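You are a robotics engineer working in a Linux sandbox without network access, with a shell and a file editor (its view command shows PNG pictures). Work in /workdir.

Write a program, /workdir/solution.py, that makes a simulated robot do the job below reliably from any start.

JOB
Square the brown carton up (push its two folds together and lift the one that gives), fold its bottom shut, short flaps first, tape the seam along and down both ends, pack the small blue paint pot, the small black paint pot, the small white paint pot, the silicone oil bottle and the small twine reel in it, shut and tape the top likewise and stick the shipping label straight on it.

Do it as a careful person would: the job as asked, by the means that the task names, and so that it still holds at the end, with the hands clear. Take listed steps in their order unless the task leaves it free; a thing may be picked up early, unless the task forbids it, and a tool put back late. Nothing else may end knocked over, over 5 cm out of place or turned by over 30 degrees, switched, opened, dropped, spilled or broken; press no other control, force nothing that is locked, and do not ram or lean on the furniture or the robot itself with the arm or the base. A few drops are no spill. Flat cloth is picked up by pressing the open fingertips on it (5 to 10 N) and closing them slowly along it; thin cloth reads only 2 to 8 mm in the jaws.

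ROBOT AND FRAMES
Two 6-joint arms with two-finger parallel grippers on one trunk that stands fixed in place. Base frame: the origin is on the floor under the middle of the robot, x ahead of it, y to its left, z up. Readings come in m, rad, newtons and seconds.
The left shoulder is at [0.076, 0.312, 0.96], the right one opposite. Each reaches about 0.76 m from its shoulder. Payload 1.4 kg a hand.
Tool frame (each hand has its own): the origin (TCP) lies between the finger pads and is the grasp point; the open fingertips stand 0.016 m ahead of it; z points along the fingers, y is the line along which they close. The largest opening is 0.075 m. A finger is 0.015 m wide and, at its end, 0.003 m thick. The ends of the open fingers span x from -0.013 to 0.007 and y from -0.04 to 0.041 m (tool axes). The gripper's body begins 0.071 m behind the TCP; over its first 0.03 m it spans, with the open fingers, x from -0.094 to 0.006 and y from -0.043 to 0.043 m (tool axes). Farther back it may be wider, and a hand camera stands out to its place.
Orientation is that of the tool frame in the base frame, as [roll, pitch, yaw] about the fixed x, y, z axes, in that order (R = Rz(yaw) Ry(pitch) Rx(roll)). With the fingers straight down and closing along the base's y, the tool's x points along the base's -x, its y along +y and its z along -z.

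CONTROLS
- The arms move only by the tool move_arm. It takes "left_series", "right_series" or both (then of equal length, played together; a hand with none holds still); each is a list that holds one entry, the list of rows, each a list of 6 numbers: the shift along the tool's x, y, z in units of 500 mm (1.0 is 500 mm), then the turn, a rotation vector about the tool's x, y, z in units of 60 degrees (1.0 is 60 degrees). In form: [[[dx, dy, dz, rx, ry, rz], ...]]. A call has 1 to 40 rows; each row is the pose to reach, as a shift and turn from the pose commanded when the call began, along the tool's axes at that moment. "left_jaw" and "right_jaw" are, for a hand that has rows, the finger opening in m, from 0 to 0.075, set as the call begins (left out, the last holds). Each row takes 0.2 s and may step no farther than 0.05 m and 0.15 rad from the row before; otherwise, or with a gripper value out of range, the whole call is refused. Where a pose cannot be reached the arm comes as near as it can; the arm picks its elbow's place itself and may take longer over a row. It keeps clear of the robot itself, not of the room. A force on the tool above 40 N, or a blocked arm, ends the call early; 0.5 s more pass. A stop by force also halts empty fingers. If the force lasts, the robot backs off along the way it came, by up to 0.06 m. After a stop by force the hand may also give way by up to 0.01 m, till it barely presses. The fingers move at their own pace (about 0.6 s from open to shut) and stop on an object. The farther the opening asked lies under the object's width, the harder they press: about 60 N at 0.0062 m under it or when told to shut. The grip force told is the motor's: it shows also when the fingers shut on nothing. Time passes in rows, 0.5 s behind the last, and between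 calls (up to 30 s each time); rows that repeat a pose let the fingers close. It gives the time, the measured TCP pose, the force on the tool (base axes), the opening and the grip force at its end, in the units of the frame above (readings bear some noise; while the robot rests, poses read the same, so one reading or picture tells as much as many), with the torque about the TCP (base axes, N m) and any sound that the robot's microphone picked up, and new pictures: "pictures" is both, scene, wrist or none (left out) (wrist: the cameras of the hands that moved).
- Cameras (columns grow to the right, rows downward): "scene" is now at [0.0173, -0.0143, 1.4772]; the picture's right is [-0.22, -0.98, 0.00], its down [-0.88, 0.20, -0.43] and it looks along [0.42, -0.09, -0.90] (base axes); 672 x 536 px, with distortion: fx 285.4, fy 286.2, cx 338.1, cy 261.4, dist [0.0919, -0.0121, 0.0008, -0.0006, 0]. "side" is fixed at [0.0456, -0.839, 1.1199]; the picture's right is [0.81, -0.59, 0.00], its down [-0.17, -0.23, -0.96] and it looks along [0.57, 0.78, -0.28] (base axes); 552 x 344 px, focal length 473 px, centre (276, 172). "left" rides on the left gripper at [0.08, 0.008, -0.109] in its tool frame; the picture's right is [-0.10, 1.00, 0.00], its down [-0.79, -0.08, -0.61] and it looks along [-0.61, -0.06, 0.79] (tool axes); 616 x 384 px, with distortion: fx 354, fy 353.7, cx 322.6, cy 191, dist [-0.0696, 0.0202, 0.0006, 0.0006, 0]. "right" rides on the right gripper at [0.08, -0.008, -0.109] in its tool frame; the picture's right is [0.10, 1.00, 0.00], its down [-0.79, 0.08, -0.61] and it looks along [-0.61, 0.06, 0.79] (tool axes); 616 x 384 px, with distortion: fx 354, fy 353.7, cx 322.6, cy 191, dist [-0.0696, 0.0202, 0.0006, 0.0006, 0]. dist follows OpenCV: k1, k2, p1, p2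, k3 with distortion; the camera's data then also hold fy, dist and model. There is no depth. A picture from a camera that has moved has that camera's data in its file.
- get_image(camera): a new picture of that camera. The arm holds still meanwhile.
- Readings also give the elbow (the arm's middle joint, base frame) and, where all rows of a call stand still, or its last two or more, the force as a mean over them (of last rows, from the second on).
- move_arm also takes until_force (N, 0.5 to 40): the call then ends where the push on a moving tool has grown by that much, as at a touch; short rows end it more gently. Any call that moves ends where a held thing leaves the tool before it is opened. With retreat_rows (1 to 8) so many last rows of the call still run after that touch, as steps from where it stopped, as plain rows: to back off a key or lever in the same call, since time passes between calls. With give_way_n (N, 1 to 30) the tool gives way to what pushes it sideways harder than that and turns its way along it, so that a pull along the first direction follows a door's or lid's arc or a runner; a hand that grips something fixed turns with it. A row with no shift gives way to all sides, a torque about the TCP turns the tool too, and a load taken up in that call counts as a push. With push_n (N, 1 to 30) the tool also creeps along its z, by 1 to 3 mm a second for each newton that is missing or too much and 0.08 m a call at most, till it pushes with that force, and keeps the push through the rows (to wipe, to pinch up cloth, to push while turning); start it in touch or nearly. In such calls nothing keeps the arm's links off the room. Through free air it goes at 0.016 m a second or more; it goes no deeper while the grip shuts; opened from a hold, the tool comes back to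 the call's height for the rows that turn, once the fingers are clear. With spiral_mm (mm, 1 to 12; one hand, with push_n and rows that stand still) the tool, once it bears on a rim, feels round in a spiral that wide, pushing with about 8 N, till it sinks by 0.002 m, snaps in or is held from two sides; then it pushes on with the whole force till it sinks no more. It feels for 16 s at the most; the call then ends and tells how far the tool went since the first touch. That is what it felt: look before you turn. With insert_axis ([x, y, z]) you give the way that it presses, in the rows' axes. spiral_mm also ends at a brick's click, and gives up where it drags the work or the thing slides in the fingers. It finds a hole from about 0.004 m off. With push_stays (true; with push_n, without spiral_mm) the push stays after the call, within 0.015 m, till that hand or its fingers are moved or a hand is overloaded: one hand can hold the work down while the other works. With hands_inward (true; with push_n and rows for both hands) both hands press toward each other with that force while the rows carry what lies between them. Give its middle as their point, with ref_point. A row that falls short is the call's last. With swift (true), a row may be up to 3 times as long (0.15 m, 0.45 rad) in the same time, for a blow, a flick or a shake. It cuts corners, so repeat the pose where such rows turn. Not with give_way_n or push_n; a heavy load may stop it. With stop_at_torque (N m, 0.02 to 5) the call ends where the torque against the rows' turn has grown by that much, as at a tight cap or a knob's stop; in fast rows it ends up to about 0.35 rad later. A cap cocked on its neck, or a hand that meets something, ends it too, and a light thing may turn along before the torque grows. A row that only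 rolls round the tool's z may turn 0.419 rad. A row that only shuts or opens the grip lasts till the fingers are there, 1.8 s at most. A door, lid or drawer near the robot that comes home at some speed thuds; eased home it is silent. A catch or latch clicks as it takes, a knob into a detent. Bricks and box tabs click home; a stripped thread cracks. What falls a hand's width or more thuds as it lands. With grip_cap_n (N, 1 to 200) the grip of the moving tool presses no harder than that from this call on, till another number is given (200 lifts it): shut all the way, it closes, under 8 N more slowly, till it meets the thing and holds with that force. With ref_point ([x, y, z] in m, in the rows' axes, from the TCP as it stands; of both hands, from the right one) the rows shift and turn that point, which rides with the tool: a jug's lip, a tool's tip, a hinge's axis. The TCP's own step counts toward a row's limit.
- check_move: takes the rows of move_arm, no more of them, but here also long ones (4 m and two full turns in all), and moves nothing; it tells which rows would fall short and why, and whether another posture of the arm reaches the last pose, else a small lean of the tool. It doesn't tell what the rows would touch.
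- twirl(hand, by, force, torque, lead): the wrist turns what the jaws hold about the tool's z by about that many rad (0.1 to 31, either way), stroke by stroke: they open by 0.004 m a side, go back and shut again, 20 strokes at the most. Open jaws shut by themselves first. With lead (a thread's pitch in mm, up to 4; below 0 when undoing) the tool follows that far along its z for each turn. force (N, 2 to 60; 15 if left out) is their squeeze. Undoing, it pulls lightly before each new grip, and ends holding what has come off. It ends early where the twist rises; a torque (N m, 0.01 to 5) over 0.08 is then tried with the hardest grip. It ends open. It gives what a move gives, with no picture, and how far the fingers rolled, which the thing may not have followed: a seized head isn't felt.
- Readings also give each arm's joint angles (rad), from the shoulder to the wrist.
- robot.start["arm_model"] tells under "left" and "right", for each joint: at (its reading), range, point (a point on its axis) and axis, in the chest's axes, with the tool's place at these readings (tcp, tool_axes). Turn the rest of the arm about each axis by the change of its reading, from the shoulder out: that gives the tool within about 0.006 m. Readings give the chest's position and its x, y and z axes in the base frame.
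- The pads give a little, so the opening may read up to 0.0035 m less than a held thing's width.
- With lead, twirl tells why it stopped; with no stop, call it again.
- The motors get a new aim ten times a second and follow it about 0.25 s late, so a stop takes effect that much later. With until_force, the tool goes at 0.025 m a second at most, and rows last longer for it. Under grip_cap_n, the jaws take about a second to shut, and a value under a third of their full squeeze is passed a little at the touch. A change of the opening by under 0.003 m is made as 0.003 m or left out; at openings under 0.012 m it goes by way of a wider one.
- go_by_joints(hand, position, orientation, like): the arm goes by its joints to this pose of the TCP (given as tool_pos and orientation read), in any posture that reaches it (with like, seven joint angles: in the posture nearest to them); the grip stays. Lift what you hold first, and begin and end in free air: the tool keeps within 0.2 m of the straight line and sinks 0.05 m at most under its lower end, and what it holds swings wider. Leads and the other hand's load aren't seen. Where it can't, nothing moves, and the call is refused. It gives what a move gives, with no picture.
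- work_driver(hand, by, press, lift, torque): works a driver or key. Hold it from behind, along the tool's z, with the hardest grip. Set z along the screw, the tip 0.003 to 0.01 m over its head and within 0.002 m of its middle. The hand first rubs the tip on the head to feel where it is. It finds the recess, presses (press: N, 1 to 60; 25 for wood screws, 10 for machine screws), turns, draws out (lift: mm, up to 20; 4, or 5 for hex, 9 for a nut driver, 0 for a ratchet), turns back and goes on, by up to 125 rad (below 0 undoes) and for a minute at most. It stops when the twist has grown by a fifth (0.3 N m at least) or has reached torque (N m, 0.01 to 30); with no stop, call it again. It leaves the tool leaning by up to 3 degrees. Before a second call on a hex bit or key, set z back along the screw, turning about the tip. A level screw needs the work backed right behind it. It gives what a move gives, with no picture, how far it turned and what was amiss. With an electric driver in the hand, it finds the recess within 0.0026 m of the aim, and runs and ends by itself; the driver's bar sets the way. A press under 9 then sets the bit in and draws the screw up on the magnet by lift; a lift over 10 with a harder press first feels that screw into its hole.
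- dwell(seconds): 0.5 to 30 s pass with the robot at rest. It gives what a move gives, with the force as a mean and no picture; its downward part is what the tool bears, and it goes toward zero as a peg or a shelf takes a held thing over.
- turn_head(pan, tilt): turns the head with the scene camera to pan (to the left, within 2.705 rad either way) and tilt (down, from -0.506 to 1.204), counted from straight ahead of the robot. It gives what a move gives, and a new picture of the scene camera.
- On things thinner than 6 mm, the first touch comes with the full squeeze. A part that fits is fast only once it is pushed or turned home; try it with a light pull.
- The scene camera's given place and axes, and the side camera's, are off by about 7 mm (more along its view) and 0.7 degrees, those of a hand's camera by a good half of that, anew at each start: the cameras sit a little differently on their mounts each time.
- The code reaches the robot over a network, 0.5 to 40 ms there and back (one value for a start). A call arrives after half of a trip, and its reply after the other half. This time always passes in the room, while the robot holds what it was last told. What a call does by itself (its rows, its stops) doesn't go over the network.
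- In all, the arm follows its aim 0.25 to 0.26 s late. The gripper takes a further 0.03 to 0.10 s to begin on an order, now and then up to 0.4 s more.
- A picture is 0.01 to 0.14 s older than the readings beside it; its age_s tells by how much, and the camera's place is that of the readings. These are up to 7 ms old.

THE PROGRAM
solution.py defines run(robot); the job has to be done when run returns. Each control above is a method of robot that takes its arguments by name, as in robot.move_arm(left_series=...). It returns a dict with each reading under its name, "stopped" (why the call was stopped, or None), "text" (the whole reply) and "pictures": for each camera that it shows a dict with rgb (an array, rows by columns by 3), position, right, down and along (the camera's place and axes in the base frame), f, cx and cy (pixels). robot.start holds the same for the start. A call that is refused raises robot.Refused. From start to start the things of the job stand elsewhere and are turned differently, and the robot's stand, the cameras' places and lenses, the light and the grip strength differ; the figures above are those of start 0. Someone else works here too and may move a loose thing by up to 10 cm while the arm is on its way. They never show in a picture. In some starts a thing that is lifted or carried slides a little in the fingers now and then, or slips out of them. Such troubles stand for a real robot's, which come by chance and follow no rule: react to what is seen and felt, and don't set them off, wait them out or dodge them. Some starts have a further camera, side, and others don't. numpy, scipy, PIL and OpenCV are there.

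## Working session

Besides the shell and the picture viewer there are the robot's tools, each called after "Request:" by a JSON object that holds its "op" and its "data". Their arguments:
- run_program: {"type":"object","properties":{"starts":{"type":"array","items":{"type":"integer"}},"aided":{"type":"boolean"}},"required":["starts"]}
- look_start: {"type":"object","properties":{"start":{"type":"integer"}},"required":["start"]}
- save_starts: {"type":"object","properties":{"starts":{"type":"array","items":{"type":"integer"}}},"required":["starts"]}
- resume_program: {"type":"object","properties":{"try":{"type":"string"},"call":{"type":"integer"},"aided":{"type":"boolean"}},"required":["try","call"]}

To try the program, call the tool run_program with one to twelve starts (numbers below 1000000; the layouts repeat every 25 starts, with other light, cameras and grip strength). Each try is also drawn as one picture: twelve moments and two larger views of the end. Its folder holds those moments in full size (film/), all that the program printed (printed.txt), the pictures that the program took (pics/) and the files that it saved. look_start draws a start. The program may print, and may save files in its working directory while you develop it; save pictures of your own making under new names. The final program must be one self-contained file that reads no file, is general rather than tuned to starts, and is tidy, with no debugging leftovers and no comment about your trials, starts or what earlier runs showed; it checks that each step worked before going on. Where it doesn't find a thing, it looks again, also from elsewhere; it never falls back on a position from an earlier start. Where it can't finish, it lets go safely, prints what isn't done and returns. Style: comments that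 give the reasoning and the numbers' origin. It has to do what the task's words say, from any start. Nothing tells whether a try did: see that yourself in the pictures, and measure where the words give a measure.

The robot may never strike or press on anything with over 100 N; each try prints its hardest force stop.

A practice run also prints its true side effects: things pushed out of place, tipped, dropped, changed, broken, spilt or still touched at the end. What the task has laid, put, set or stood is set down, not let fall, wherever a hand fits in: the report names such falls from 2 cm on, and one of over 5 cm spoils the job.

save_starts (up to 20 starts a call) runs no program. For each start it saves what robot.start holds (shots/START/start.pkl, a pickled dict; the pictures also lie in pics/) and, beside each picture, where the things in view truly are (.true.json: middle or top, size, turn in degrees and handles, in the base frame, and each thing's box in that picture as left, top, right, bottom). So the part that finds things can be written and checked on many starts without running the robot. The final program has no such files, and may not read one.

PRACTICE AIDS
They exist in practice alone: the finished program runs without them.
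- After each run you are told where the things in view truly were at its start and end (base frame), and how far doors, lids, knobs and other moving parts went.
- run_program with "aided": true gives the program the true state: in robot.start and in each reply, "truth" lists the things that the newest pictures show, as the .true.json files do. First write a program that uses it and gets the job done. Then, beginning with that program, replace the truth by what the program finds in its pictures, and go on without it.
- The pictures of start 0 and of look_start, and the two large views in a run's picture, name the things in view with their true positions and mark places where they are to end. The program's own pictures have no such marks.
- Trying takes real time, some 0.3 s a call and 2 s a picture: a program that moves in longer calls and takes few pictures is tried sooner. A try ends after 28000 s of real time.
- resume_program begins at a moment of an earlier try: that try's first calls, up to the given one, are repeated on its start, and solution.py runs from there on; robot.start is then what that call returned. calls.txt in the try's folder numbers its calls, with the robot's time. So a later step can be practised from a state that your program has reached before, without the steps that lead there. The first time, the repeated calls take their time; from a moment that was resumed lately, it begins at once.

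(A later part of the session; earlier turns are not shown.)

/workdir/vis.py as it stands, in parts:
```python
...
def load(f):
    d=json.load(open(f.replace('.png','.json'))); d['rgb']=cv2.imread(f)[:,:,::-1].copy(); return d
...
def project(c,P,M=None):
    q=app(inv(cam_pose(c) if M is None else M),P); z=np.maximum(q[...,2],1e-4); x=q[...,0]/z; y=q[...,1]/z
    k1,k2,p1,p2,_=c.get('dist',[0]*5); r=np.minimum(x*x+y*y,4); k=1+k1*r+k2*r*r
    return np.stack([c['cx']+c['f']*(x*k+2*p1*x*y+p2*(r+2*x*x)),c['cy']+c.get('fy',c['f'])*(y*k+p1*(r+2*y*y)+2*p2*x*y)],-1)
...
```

View /workdir/v/m.png

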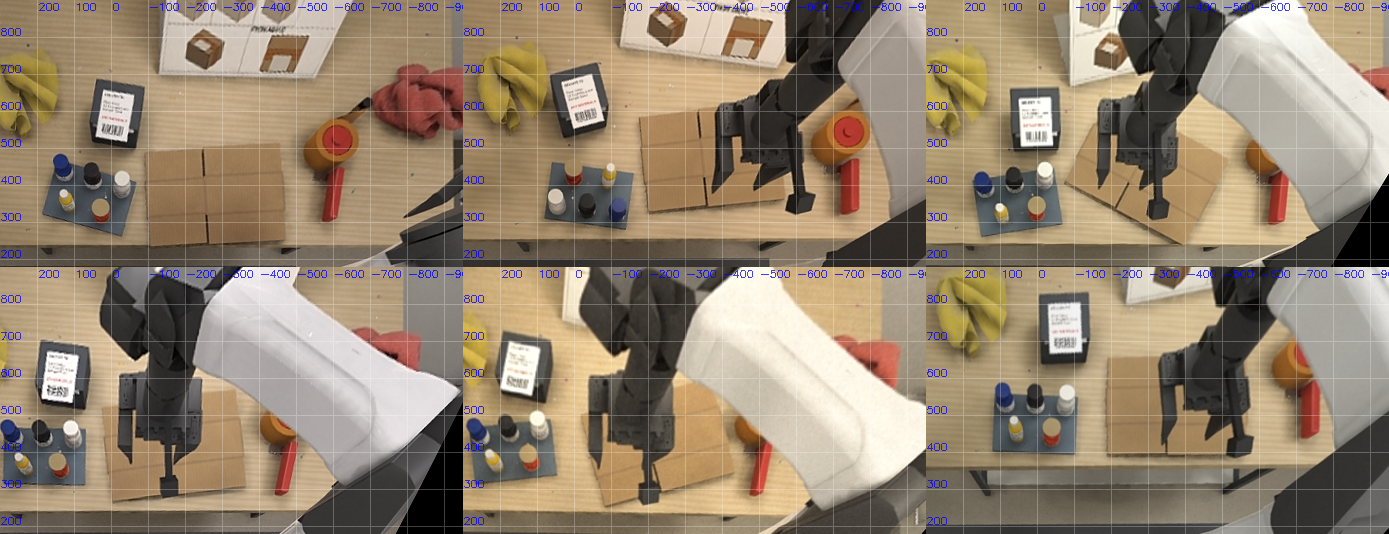

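```bash
cd /workdir; for r in 019 047 048 050 046; do echo "#$r"; tail -n +5 runs/${r}_*/solution.py | cut -c1-330; done; grep -v "^   [lr] off" runs/050_*/out.txt | cut -c1-130 | sed 's/ [a-z]b=[0-9.]*//g; s/ [lr]w=[0-9.]*//g' | head -48
```

```text
#019
    sys.stdout=open('out.txt','w',buffering=1)
    b=Bot(robot); h='right'
    b.swing(h,T([0.2,-0.55,0.95],DOWN)); b.head(-0.4,1.0)
    G=gun_truth(b); g=gun_grip(0,0)
    b.swing(h,moved(G@g,[0,0,0.08])); b.line(h,G@g,v=0.02); settle(b,h,G@g); b.grip(h,0); b.show(h)
    G2=T([0.36,-0.74,0.769],Rz(22))
    b.line(h,loaded(h,moved(G@g,[0,0,0.04]),g),loaded(h,moved(G2@g,[0,0,0.04]),g),G2@g,v=0.02); b.show(h)
    b.grip(h,0.07); b.line(h,moved(G2@g,[0,0,0.08])); gun_truth(b); b.head(-0.25,1.1)
    K=T([0.475,-0.122,0.74],Rz(0))
    def tip(p,R): return K@T(p,R)@T([0.003,0,-0.016])
    RL=lambda t,l:Rx(-t)@Ry(-l)@DOWN
    RR=lambda t,l=0:Rx(t)@Ry(-l)@DOWN
    at=[0,0,0.016]
    b.play({'left':b.jpath('left',tip([0,0.12,0.12],RL(20,10))),'right':b.jpath('right',tip([0,-0.272,0.12],RR(35)))},{'left':0,'right':0})
    b.line('left',tip([0,0.12,-0.002],RL(20,10)),tip([0,0.04,-0.002],RL(20,10)),v=0.02)
    b.line('left',tip([0,0.06,0.05],RL(30,5)))
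    for tl,tr in ((45,45),(35,45),(45,35),(55,55)):
      for hr in (0.002,0.004,0.006):
        b.look('scene'); c=b.truth['brown carton']; K=T([*c['centre'][:2],0.74],Rz(c['yaw']+90)); sh=c['centre'][1]+0.19
        b.both([tip([0,0.122,0.04],RL(tl,0)),tip([0,0.125,-0.002],RL(tl,0))],[tip([0,-0.277,0.04],RR(tr)),tip([0,-0.277,-0.004],RR(tr))],v=0.02)
        z0={h:app(b.pose(h),[-0.003,0,0.016])[2]-0.74 for h in HANDS}
        ML=tip([0,0.115,z0['left']],RL(tl,0)); MR=tip([0,-0.272,z0['right']+hr],RR(tr))
        b.line('right',moved(MR,[0,0,0.01])); settle(b,'right',MR,2)
        out=f'y {c["centre"][1]} tilts {tl} {tr} hr {hr} z0 {np.round(list(z0.values()),4)} z {app(b.pose("right"),[-0.003,0,0.016])[2]-0.74-z0["right"]:.4f}'
        for F,up in ((4,0),(8,0.025),(11,0.025),(14,0.025),(17,0.025),(20,0.025)):
            r=b.both([pressed('left',moved(ML,[0,-0.020-sh/2,-0.003]),[0,-F,-2],at)],[pressed('right',moved(MR,[0,0.016-sh/2,up]),[0,F,1 if up else 0],at)],v=0.012,w=0.05)
            P={h:app(inv(K)@b.pose(h),[-0.003,0,0.016]) for h in HANDS}; g=P['left'][1]-P['right'][1]
            if not up:
                out+=' z1 %.1f gap %.0f'%((P['right'][2]-z0['right'])*1000,g*1000)
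                if g<0.34: out+=' slipped'; break
                continue
            b.look('scene'); lw=[v['now'] for n,v in b.truth.items() if n.endswith('left wall')][0]
            out+=f' | {F}:{lw} {b.truth["brown carton"]["tilt"]}'
            if lw>4 or r['stopped']: break
        print(out)
        b.both([tip([0,0.105-sh/2,0.0],RL(tl,0))],[tip([0,-0.262-sh/2,0.01],RR(tr))],v=0.01)
        b.both([tip([0,0.122-sh/2,0.04],RL(tl,0))],[tip([0,-0.28-sh/2,0.04],RR(tr))],v=0.015)
#047
    b=Bot(robot); restore(b); H=0.177
    C=ctruth(b); at=lambda x,z:T([x,C[1,3],0.74+z],C[:3,:3]); x=C[0,3]-0.025
    F=[(at(x,0.1),0),(at(x,0.135),0.1),(at(x,0.175),0.3),(at(x-0.03,0.175),0.7),(at(x-0.04,0.14),0.85),(at(x,0.125),0.95),(at(x+0.04,0.075),1)]
    flip(b,F,[stand_box(C,H)],ITEMS15[:2])
#048
    b=Bot(robot); restore(b); H=0.101
    C=ctruth(b,'top'); cb=[stand_box(C,0.18),GUNBOX,ITEMS15[1]]
    park={L:T([0.3,0.42,0.98],aim(0,20)),R_:T([0.33,-0.45,0.98],aim(0,20))}
    for h in HANDS: travel(b,h,park[h],cb+ITEMS15[:1])
    b.head(-0.1,1.0); P=items(b); spot=np.array([0.40,0.0,0])
    slots=[(0.045,-0.078,12),(-0.045,-0.078,-12),(0.045,-0.008,12),(-0.045,-0.008,-12),(0,-0.043,0)]
    for n,(x,y,ty) in zip(ITEMS,slots):
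        p=P.pop(n); others=cb+[box(T(v),[0.046,0.046,TALL[k]]) for k,v in P.items()]; me=lambda:[box(T([p[0],p[1],0.77]),[0.046,0.046,0.07])]
        if radius(R_,p)>0.52:
            M=T(top_of(p,n,0.005),aim(heading(L,p),20)); take(b,L,M,others+me())
            N=T(top_of(spot,n,0.011),aim(heading(L,spot),20)); travel(b,L,moved(N,UP*0.04),others,load=LOAD,margin=0.02); servo(b,L,[moved(N,UP*0.015),N]); b.grip(L,0.07); b.line(L,above(L,N,0.07)); travel(b,L,park[L],others)
            p=items(b)[n]
        R=max((upright(a,8,t) for a in (-90,-70,-50) for t in (0,4,8,12)),key=lambda R:min(ik(R_,T(top_of(p,n),R))[1],0.1)+0.1*R[2,1]*-np.sign(R[2,1]))
        take(b,R_,T(top_of(p,n),R),others+me())
        C=ctruth(b,'top'); R=C[:3,:3]@upright(-90,10,ty); d=TALL[n]-0.004
        N=T(app(C,[x,y,0.009+0.022*abs(np.sin(np.radians(ty)))])-C[:3,:3]@upright(-90,0,ty)[:,2]*d,R)
        V=T(app(C,[0,min(y,-0.035),N[2,3]-0.74]),C[:3,:3]@upright(-90,10,0))
        way=[above(R_,V,0.18),above(R_,V,0.12),above(R_,V,0.07),above(R_,blend(V,N,0.7),0.035),N]
        clear(b,R_,way,0.05,plates(C,H,dict(left=0,right=0,near=0,far=0)),n)
        travel(b,R_,way[0],[stand_box(C,0.18)]+others[1:],load=LOAD,margin=0.015); servo(b,R_,way[1:]+[N],cap=5); b.look('right'); b.look('side')
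        b.grip(R_,WIDE[n]+0.012); b.line(R_,*way[-2::-1],v=0.02); b.look('right'); travel(b,R_,park[R_],cb); items(b)
    ctruth(b,'top')
#050
    b=Bot(robot); restore(b); H=0.101; end='top'; h=R_
    b.head(-0.35,1.0)
    crease(b,R_,H,end,'left',10,-0.033,T([0.47,-0.225,0.74],Rz(4)))
    hold_right(b,H,end)
    fold_long(b,L,H,end,'near',aim(-80,52,-90),-0.045,92)
    b.line(R_,moved(b.pose(R_),[0,-0.02,0.12])); travel(b,L,T([0.3,0.2,0.98],aim(0,20)),[stand_box(ctruth(b,end),0.18)])
    fold_far(b,H,end); C=ctruth(b,end); boxes=[stand_box(C,0.18)]; travel(b,R_,T([0.33,-0.5,0.98],aim(0,20)),boxes)
    capture(b,H,end,0.06,aim(-78,52))
    G=gun_truth(b); print([round(ik(h,moved(G@GG,UP*z))[1],2) for z in (0,0.08)])
    gun_pick(b,G,GG,boxes); b.line(h,loaded(h,moved(G@GG,UP*0.12),GG),v=0.02)
    C=ctruth(b,end); u=C[:3,1]; A=lambda y,z,al,g:gun_at(app(C,[0,y,z]),u,al)@g
    travel(b,h,loaded(h,A(-0.16,H+0.01,0,GG),GG),[stand_box(C,H)],load=gun_load(GG),margin=0.02); servo(b,h,[A(-0.16,H+0.01,0,GG)]*2,cap=12); g=true_grip(b,GG)
    servo(b,h,[A(-0.15,H+0.01,0,g)]*2,cap=12); g=true_grip(b,g); b.look('left'); b.look('right'); b.look('side')
#046
    b=Bot(robot); restore(b); H=0.177; h='right'
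    C=T([0.432,-0.229,0.74],Rz(20)); boxes=[stand_box(C,H)]+ITEMS15[:2]
    G=T([0.345,-0.68,0.769],Rz(25))
    travel(b,h,loaded(h,moved(G@GG,UP*0.1),GG),boxes,load=gun_load(GG)); b.line(h,loaded(h,moved(G@GG,UP*0.02),GG),G@GG,v=0.02); b.grip(h,0.06); b.line(h,moved(G@GG,UP*0.08)); gun_truth(b,'right')
    # turn the carton by a push on its near wall
    R=aim(-30,65,70); a=app(C,[-HW-0.03,0.085,0.13]); c=app(C,[-HW+0.048,0.085,0.13])
    travel(b,L,tipat(a,R),boxes,jaw=0,margin=0.015); b.line(L,tipat(c,R),tipat(a,R),v=0.01); b.line(L,tipat(a+[0,0.1,0.05],R))
    C=ctruth(b); it=ITEMS15[:2]
    B1=T([0.48,-0.23,0.74+0.08],Rz(0)); tumble(b,C@T([0,0,0.125]),B1,[stand_box(C,H)],it)
    c=b.truth.get('brown carton',dict(centre=[0.48,-0.23,0],yaw=-90)); print(c)
    B=T([c['centre'][0],c['centre'][1],0.82],Rz((c['yaw']+180)%180-90))@T([-0.01,0,0])
    tumble(b,B,T([0.46,-0.2,0.74+0.065],Rz(0)),[box(B@T([-0.03,0,0]),[0.19,0.22,0.16])],it); ctruth(b,'top')
NOT RESTORED
   C [ 0.447 -0.185  0.844] -9
   left: joints 0.69 card 16@16 other 374
   left: joints 0.73 card 14@0 other 384
   C [ 0.445 -0.203  0.84 ] -9 lt=44.2
   C [ 0.445 -0.203  0.844] -8 lt=141.6
   C [ 0.448 -0.188  0.844] -12 lt=143.8
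   C [ 0.449 -0.176  0.844] -15 lt=141.7
   C [ 0.45  -0.172  0.844] -16 lt=148.1
   C [ 0.45  -0.177  0.844] -16 lt=172.0
   C [ 0.45  -0.177  0.844] -16 lt=172.0
   C [ 0.47  -0.228  0.843] 3 lt=172.0
[29] t631.2  right p [ 0.415 -0.133  0.819] err [7.8 3.8 4.7] [ 0.6 -1.1 -1.4] F [2.2, 2.0, 1.6] o 0.0073 35.7 
   C [ 0.471 -0.228  0.84 ] 3 lt=102.8
   C [ 0.471 -0.228  0.84 ] 3 lt=102.8
   hold right: joints 0.54 card 12@11 other 477
   C [ 0.471 -0.225  0.84 ] 3 lt=102.7 rt=52.5
   C [ 0.469 -0.221  0.84 ] 3 lt=102.7 rt=101.0
   C [ 0.469 -0.221  0.84 ] 3 lt=102.7 rt=101.0
   near: joints 0.75 card 19@12 other 32
   C [ 0.469 -0.221  0.84 ] 3 bt=63.9 lt=102.6 rt=100.8
   C [ 0.472 -0.221  0.84 ] 2 bt=90.6 lt=102.6 rt=100.5
   C [ 0.472 -0.221  0.84 ] 2 bt=50.4 lt=102.6 rt=88.8
   C [ 0.472 -0.221  0.84 ] 2 bt=50.4 lt=102.6 rt=88.8
   C [ 0.462 -0.222  0.84 ] 6 bt=50.4 ft=56.2 lt=102.6 rt=88.8
   C [ 0.463 -0.222  0.84 ] 6 bt=50.4 ft=89.0 lt=102.6 rt=89.6
   C [ 0.463 -0.222  0.84 ] 5 bt=50.3 ft=46.2 lt=102.6 rt=88.7
   C [ 0.463 -0.222  0.84 ] 5 bt=50.3 ft=46.2 lt=102.6 rt=88.7
   hold: joints 0.62 card 23@5 other 283
   C [ 0.463 -0.222  0.84 ] 5 bt=88.6 ft=90.3 lt=102.6 rt=90.0
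[92] t702.0  left p [ 0.459 -0.161  0.873] err [ 33.2 -44.4  90.3] [-12.8 -11.   -1.8] F [-1.9, 1.4, 11.1] o 0.0451 0.0 
   gun None
```

```bash
cd /workdir; python3 - <<'E'
import pickle,numpy as np,cv2
from vis import *
D=pickle.load(open('runs/071_start18/survey.pkl','rb')); p=D[0]['pic']; z=lambda a,s:cv2.resize(a,None,fx=s,fy=s,interpolation=cv2.INTER_CUBIC)
def crop(p,c,w,h,s): u,v=project(p,np.array(c)).astype(int); return z(p['rgb'][v-h//2:v+h//2,u-w//2:u+w//2,::-1],s)
a=crop(p,[0.53,0.09,0.77],110,110,3); b=crop(p,[0.55,-0.58,0.77],110,110,3)
import glob
f=sorted(glob.glob('runs/066_start15/pics/*scene.png'))[-3]; c=z(cv2.imread(f)[130:295,250:415],2)
w=cv2.resize(D[10]['pic']['rgb'][:330,:400,::-1],(400,330))
cv2.imwrite('v/m.png',np.hstack([a,b,c,w]))
E
```

```text
(no output)
```

View /workdir/v/m.png

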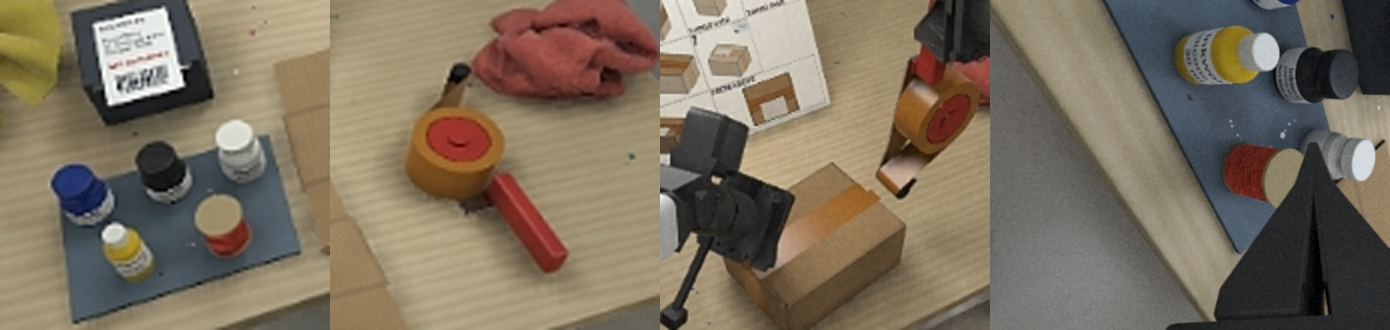

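```bash
cd /workdir; ls; wc -l *.py; cat kin.py lib.py
```

```text
__pycache__
body.pkl
c1.py
c2.py
c3.py
c4.py
cal15.pkl
cal18.pkl
cal3.pkl
crop.py
dry.py
e_fold.py
e_hand.py
e_stand.py
eye.py
fita.py
fitb.py
fitf.py
fold.py
g.npy
geo.py
kin.py
label.py
lay.py
lib.py
ln.pkl
logs.py
m2.sh
mont.py
o.sh
pack.py
pics
plan.py
runs
s1.py
s10.py
s11.py
s12.py
s13.py
s14.py
s15.py
s16.py
s17.py
s18.py
s19.py
s2.py
s20.py
s21.py
s22.py
s23.py
s3.py
s4.py
s5.py
s6.py
s7.py
s8.py
s9.py
shots
solution.py
start0
stiff.py
survey.py
t1.py
tape.py
top.py
tr.py
turn.py
v
vis.py
    20 c1.py
    31 c2.py
    35 c3.py
    31 c4.py
     8 crop.py
    26 dry.py
    23 e_fold.py
    19 e_hand.py
    23 e_stand.py
    82 eye.py
    15 fita.py
    28 fitb.py
    20 fitf.py
    87 fold.py
    58 geo.py
    61 kin.py
     6 label.py
    22 lay.py
   120 lib.py
     7 logs.py
    17 mont.py
    73 pack.py
   135 plan.py
    22 s1.py
     6 s10.py
    39 s11.py
    21 s12.py
    32 s13.py
    12 s14.py
    11 s15.py
    21 s16.py
    15 s17.py
    30 s18.py
    25 s19.py
    24 s2.py
     8 s20.py
     8 s21.py
    11 s22.py
    17 s23.py
    24 s3.py
    27 s4.py
    10 s5.py
    12 s6.py
    33 s7.py
    21 s8.py
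    21 s9.py
    20 solution.py
    14 stiff.py
    20 survey.py
     7 t1.py
   130 tape.py
     9 top.py
    13 tr.py
    22 turn.py
    28 vis.py
  1660 total
import numpy as np
from scipy.spatial.transform import Rotation as Rot
SIDE={'left':-1,'right':1}
SH_Z=0.96; R0=0.02; L1=0.264; L2=0.25224; BEND=0.2402; L3=0.074
TCP=np.array([0.044,0,0.166])
LO=np.array([-2.583,-1.536,0.035,-1.536,0.035,-2.059]); HI=np.array([3.019,2.059,3.054,1.536,3.107,2.059])
UP=np.array([0,0,1.])
def unit(v):
    v=np.asarray(v,float); return v/np.linalg.norm(v)
def rot(axis,deg): return Rot.from_rotvec(unit(axis)*np.radians(deg)).as_matrix()
def Rx(d): return rot([1,0,0],d)
def Ry(d): return rot([0,1,0],d)
def Rz(d): return rot([0,0,1],d)
def T(p=(0,0,0),R=None):
    M=np.eye(4); M[:3,3]=p
    if R is not None: M[:3,:3]=R
    return M
def inv(M): return T(-M[:3,:3].T@M[:3,3],M[:3,:3].T)
def app(M,p): return np.asarray(p,float)@M[:3,:3].T+M[:3,3]
def axes(z,x):
    z=unit(z); x=np.asarray(x,float); x=unit(x-z*(x@z)); return np.c_[x,np.cross(z,x),z]
DOWN=np.diag([-1.,1,-1])
def links(h,q):
    s=SIDE[h]; az=s*q[0]; e=np.array([np.cos(az),np.sin(az),0]); t=np.array([-e[1],e[0],0])
    d=lambda a:np.cos(a)*e+np.sin(a)*UP
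    sh=np.array([0.06,-0.3*s,SH_Z])+R0*e
    a=np.pi/2-q[1]; el=sh+L1*d(a); w5=el+L2*d(a-q[2]+BEND); l=d(a-q[2]-q[3]); w6=w5+L3*l
    R=np.c_[np.cross(t,l),t,l]@Rx(np.degrees(s*(q[4]-np.pi/2)))@Rz(np.degrees(s*q[5]))
    return sh,el,w5,w6,T(w6+R@TCP,R)
def fk(h,q): return links(h,q)[4]
def ik(h,M):
    """joints and the smallest margin to a limit (rad; below 0: out of reach)"""
    s=SIDE[h]; R=M[:3,:3]; w6=M[:3,3]-R@TCP-[0.06,-0.3*s,SH_Z]
    az=np.arctan2(w6[1],w6[0]); e=np.array([np.cos(az),np.sin(az),0]); t=np.array([-e[1],e[0],0])
    z=R[:,2]; ph=np.arctan2(z[2],z@e)
    if ph>np.pi/2: ph-=2*np.pi
    l=np.cos(ph)*e+np.sin(ph)*UP
    r=w6@e-R0-L3*np.cos(ph); zz=w6[2]-L3*np.sin(ph); d=np.hypot(r,zz)
    c=(d*d-L1*L1-L2*L2)/(2*L1*L2); b=np.arccos(np.clip(c,-1,1))
    a=np.arctan2(zz,r)+np.arctan2(L2*np.sin(b),L1+L2*np.cos(b))
    N=np.c_[np.cross(t,l),t,l].T@R
    q=np.array([s*az,np.pi/2-a,b+BEND,a-b-BEND-ph,np.pi/2+s*np.arctan2(-N[1,2],N[2,2]),s*np.arctan2(-N[0,1],N[0,0])])
    m=min((q-LO).min(),(HI-q).min(),(L1+L2-0.005-d)*10)
    return q,m
def jac(h,q):
    M=fk(h,q); J=np.zeros((6,6))
    for i in range(6):
        d=np.zeros(6); d[i]=1e-5; N=fk(h,q+d)
        J[:3,i]=(N[:3,3]-M[:3,3])/1e-5; J[3:,i]=Rot.from_matrix(N[:3,:3]@M[:3,:3].T).as_rotvec()/1e-5
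    return J
def iks(h,Ms):
    Ms=np.asarray(Ms); s=SIDE[h]; R=Ms[...,:3,:3]; w6=Ms[...,:3,3]-R@TCP-[0.06,-0.3*s,SH_Z]
    az=np.arctan2(w6[...,1],w6[...,0]); e=np.stack([np.cos(az),np.sin(az),0*az],-1); t=np.cross(UP,e)
    z=R[...,2]; ph=np.arctan2(z[...,2],(z*e).sum(-1)); ph=np.where(ph>np.pi/2,ph-2*np.pi,ph)
    l=np.cos(ph)[...,None]*e+np.sin(ph)[...,None]*UP
    r=(w6*e).sum(-1)-R0-L3*np.cos(ph); zz=w6[...,2]-L3*np.sin(ph); d=np.hypot(r,zz)
    b=np.arccos(np.clip((d*d-L1*L1-L2*L2)/(2*L1*L2),-1,1))
    a=np.arctan2(zz,r)+np.arctan2(L2*np.sin(b),L1+L2*np.cos(b))
    N=np.stack([np.cross(t,l),t,l],-2)@R
    q=np.stack([s*az,np.pi/2-a,b+BEND,a-b-BEND-ph,np.pi/2+s*np.arctan2(-N[...,1,2],N[...,2,2]),s*np.arctan2(-N[...,0,1],N[...,0,0])],-1)
    return q,np.minimum(np.minimum(q-LO,HI-q).min(-1),(L1+L2-0.005-d)*10)
import numpy as np, time, os, cv2, json, pickle
from kin import *
np.set_printoptions(precision=3,suppress=True,linewidth=200)
HANDS=('left','right')
def reading(r,h): return T(r[h+'_tool_pos'],Rot.from_euler('xyz',r[h+'_orientation']).as_matrix())
def gap(A,B):
    return np.linalg.norm(A[:3,3]-B[:3,3]),np.linalg.norm(Rot.from_matrix(A[:3,:3].T@B[:3,:3]).as_rotvec())
def blend(A,B,u):
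    rv=Rot.from_matrix(A[:3,:3].T@B[:3,:3]).as_rotvec()
    return T(A[:3,3]*(1-u)+B[:3,3]*u,A[:3,:3]@Rot.from_rotvec(rv*u).as_matrix())
def moved(M,d):
    M=M.copy(); M[:3,3]+=d; return M
class Bot:
    def __init__(s,robot):
        s.robot=robot; s.r=robot.start; s.truth={}; s.pics={}; s.n=0; s.shorts=0
        s.note(s.r)
        s.cmd={h:reading(s.r,h) for h in HANDS}
    def note(s,r):
        if 'left_tool_pos' in r: s.r=r
        for t in r.get('truth') or []: s.truth[t['name']]=t
        s.pics.update(r.get('pictures') or {})
        return r
    def pose(s,h): return reading(s.r,h)
    def force(s,h): return np.array(s.r[h+'_ft_force'])
    def look(s,cam):
        s.note(s.robot.get_image(camera=cam)); return s.pics[cam]
    def head(s,pan,tilt):
        s.note(s.robot.turn_head(pan=pan,tilt=tilt)); return s.pics['scene']
    def play(s,paths,jaws=None,**kw):
        """paths: hand -> list of row poses"""
        n=max(len(p) for p in paths.values())
        paths={h:list(p)+[p[-1]]*(n-len(p)) for h,p in paths.items()}
        pics=kw.pop('pictures',None)
        for i in range(0,n,40):
            a=dict(kw)
            if pics and i+40>=n: a['pictures']=pics
            for h,p in paths.items():
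                I=inv(s.cmd[h]); rows=[]
                for M in p[i:i+40]:
                    D=I@M; rows.append([float(x) for x in np.r_[D[:3,3]/0.5,Rot.from_matrix(D[:3,:3]).as_rotvec()/(np.pi/3)]])
                a[h+'_series']=[rows]
                if jaws and h in jaws and i==0: a[h+'_jaw']=float(jaws[h])
            r=s.note(s.robot.move_arm(**a)); s.n+=1
            for h,p in paths.items():
                short=[k for k in r if k.startswith(h+' hand')]
                if short:
                    print('  SHORT',h,r[short[0]]); s.shorts+=1
                    if s.shorts>4: raise RuntimeError('short')
                s.cmd[h]=s.pose(h) if (r['stopped'] or short) else p[i:i+40][-1]
            with open('log.pkl','ab') as f: pickle.dump(dict(n=s.n,cmd={h:s.cmd[h].copy() for h in HANDS},r={k:v for k,v in r.items() if k!='pictures'},moved=list(paths)),f)
            if r['stopped']: print('  STOP',r['stopped'][:95]); break
        return r
    def steps(s,ways,v=0.04,w=0.12):
        """ways: hand -> way points (equal number); rows played together"""
        out={h:[] for h in ways}; last={h:s.cmd[h] for h in ways}
        for k in range(len(next(iter(ways.values())))):
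            n=max(int(np.ceil(max(g[0]/v,g[1]/w,1e-6))) for g in (gap(last[h],ways[h][k]) for h in ways))
            for h in ways:
                out[h]+=[blend(last[h],ways[h][k],(i+1)/n) for i in range(n)]; last[h]=ways[h][k]
        return out
    def line(s,h,*way,v=0.04,w=0.12,jaw=None,hold=0,**kw):
        p=s.steps({h:way},v,w); p[h]+=[p[h][-1]]*hold
        return s.play(p,None if jaw is None else {h:jaw},**kw)
    def both(s,L,R,v=0.04,w=0.12,jaws=None,**kw):
        return s.play(s.steps({'left':L,'right':R},v,w),jaws,**kw)
    def jpath(s,h,*way,v=0.045,w=0.14):
        out=[]; q0=np.clip(ik(h,s.cmd[h])[0],LO,HI); last=s.cmd[h]
        for M in way:
            q1,m=ik(h,M)
            if m<0: print('  UNREACHABLE',h,M[:3,3],q1,m)
            q1=np.clip(q1,LO+0.005,HI-0.005)
            fine=[fk(h,q0+(q1-q0)*u) for u in np.linspace(0,1,200)]
            for a,b in zip(fine,fine[1:]):
                d,t=gap(last,b)
                if d>v or t>w: out.append(a); last=a
            out.append(fine[-1]); last=fine[-1]; q0=q1
        return out
    def swing(s,h,*way,jaw=None,**kw):
        return s.play({h:s.jpath(h,*way)},None if jaw is None else {h:jaw},**kw)
    def grip(s,h,jaw,rows=3,**kw): return s.play({h:[s.cmd[h]]*rows},{h:jaw},**kw)
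    def show(s,h,tag=''):
        M=s.pose(h); C=s.cmd[h]
        print(f"[{s.n}] t{s.r['time']} {tag} {h} p",M[:3,3],'err',np.round((M[:3,3]-C[:3,3])*1000,1),np.round(np.degrees(Rot.from_matrix(M[:3,:3]@C[:3,:3].T).as_rotvec()),1),'F',s.r[h+'_ft_force'],'o',s.r[h+'_opening'],s.r[h+'_finger_force'],s.r.get('sound',''))
CAM={'left':([0.08,0.008,-0.109],[-0.10,1,0],[-0.61,-0.06,0.79]),'right':([0.08,-0.008,-0.109],[0.10,1,0],[-0.61,0.06,0.79])}
def cam_in_tool(h):
    p,r,a=CAM[h]; return T(p,axes(a,r))
def view_pose(h,eye,target,row=-0.25):
    """tool poses that put the hand camera at eye looking at target: the one with the best margin"""
    best=None
    for a in range(0,360,10):
        R=axes(np.subtract(target,eye),[0.01,1,0.02])@Rz(a)@Rx(np.degrees(row))
        M=T(eye,R)@inv(cam_in_tool(h)); q,m=ik(h,M)
        low=min(app(M,p)[2] for p in ([0,0.04,0.016],[0,-0.04,0.016],[-0.094,0.05,-0.07],[-0.094,-0.05,-0.07],[0.1,0,-0.11]))
        sc=min(m,0.15)+min(low,0.86)
        if m>0 and (best is None or sc>best[0]): best=(sc,M,low)
    return best

def carton(b,cam='scene'):
    if cam: b.truth={}; b.look(cam)
    t=b.truth; c=t.get('brown carton',{})
    print('   carton',c.get('centre'),c.get('yaw'),c.get('tilt'),' '.join(f"{''.join(w[0] for w in n.split()[2:])}={v['now']}" for n,v in sorted(t.items(),key=lambda x:x[0].split()[::-1]) if 'now' in v))
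def settle(b,h,M,n=1,**kw):
    for i in range(n):
        q=ik(h,b.cmd[h])[0]+ik(h,M)[0]-ik(h,b.pose(h))[0]
        b.line(h,fk(h,np.clip(q,LO+0.005,HI-0.005)),**kw)
def gun_truth(b,cam='scene'):
    b.truth.pop('red tape gun',0); b.look(cam); t=b.truth.get('red tape gun'); print('   gun',t and (t['centre'],t['handles'],t['yaw'],t['tilt']))
    if t: 
        d=np.subtract(t['centre'],t['handles'][0]); yaw=t['yaw']
        if d@(Rz(yaw)@[1,0,0])<0: yaw+=180
        return T(t['handles'][0],Rz(yaw))
def restore(b):
    import glob, logs
    t=b.r['time']
    if t==0: return
    for f in sorted(glob.glob('/workdir/runs/*/log.pkl'))[::-1]:
        L=[e for e in logs.read(f) if e['r']['time']<=t+0.01]
        if L and all(np.allclose(L[-1]['r'][h+'_tool_pos'],b.r[h+'_tool_pos'],atol=0.0015) for h in HANDS):
            b.cmd=L[-1]['cmd']; print('restored from',f); return
    print('NOT RESTORED')
```

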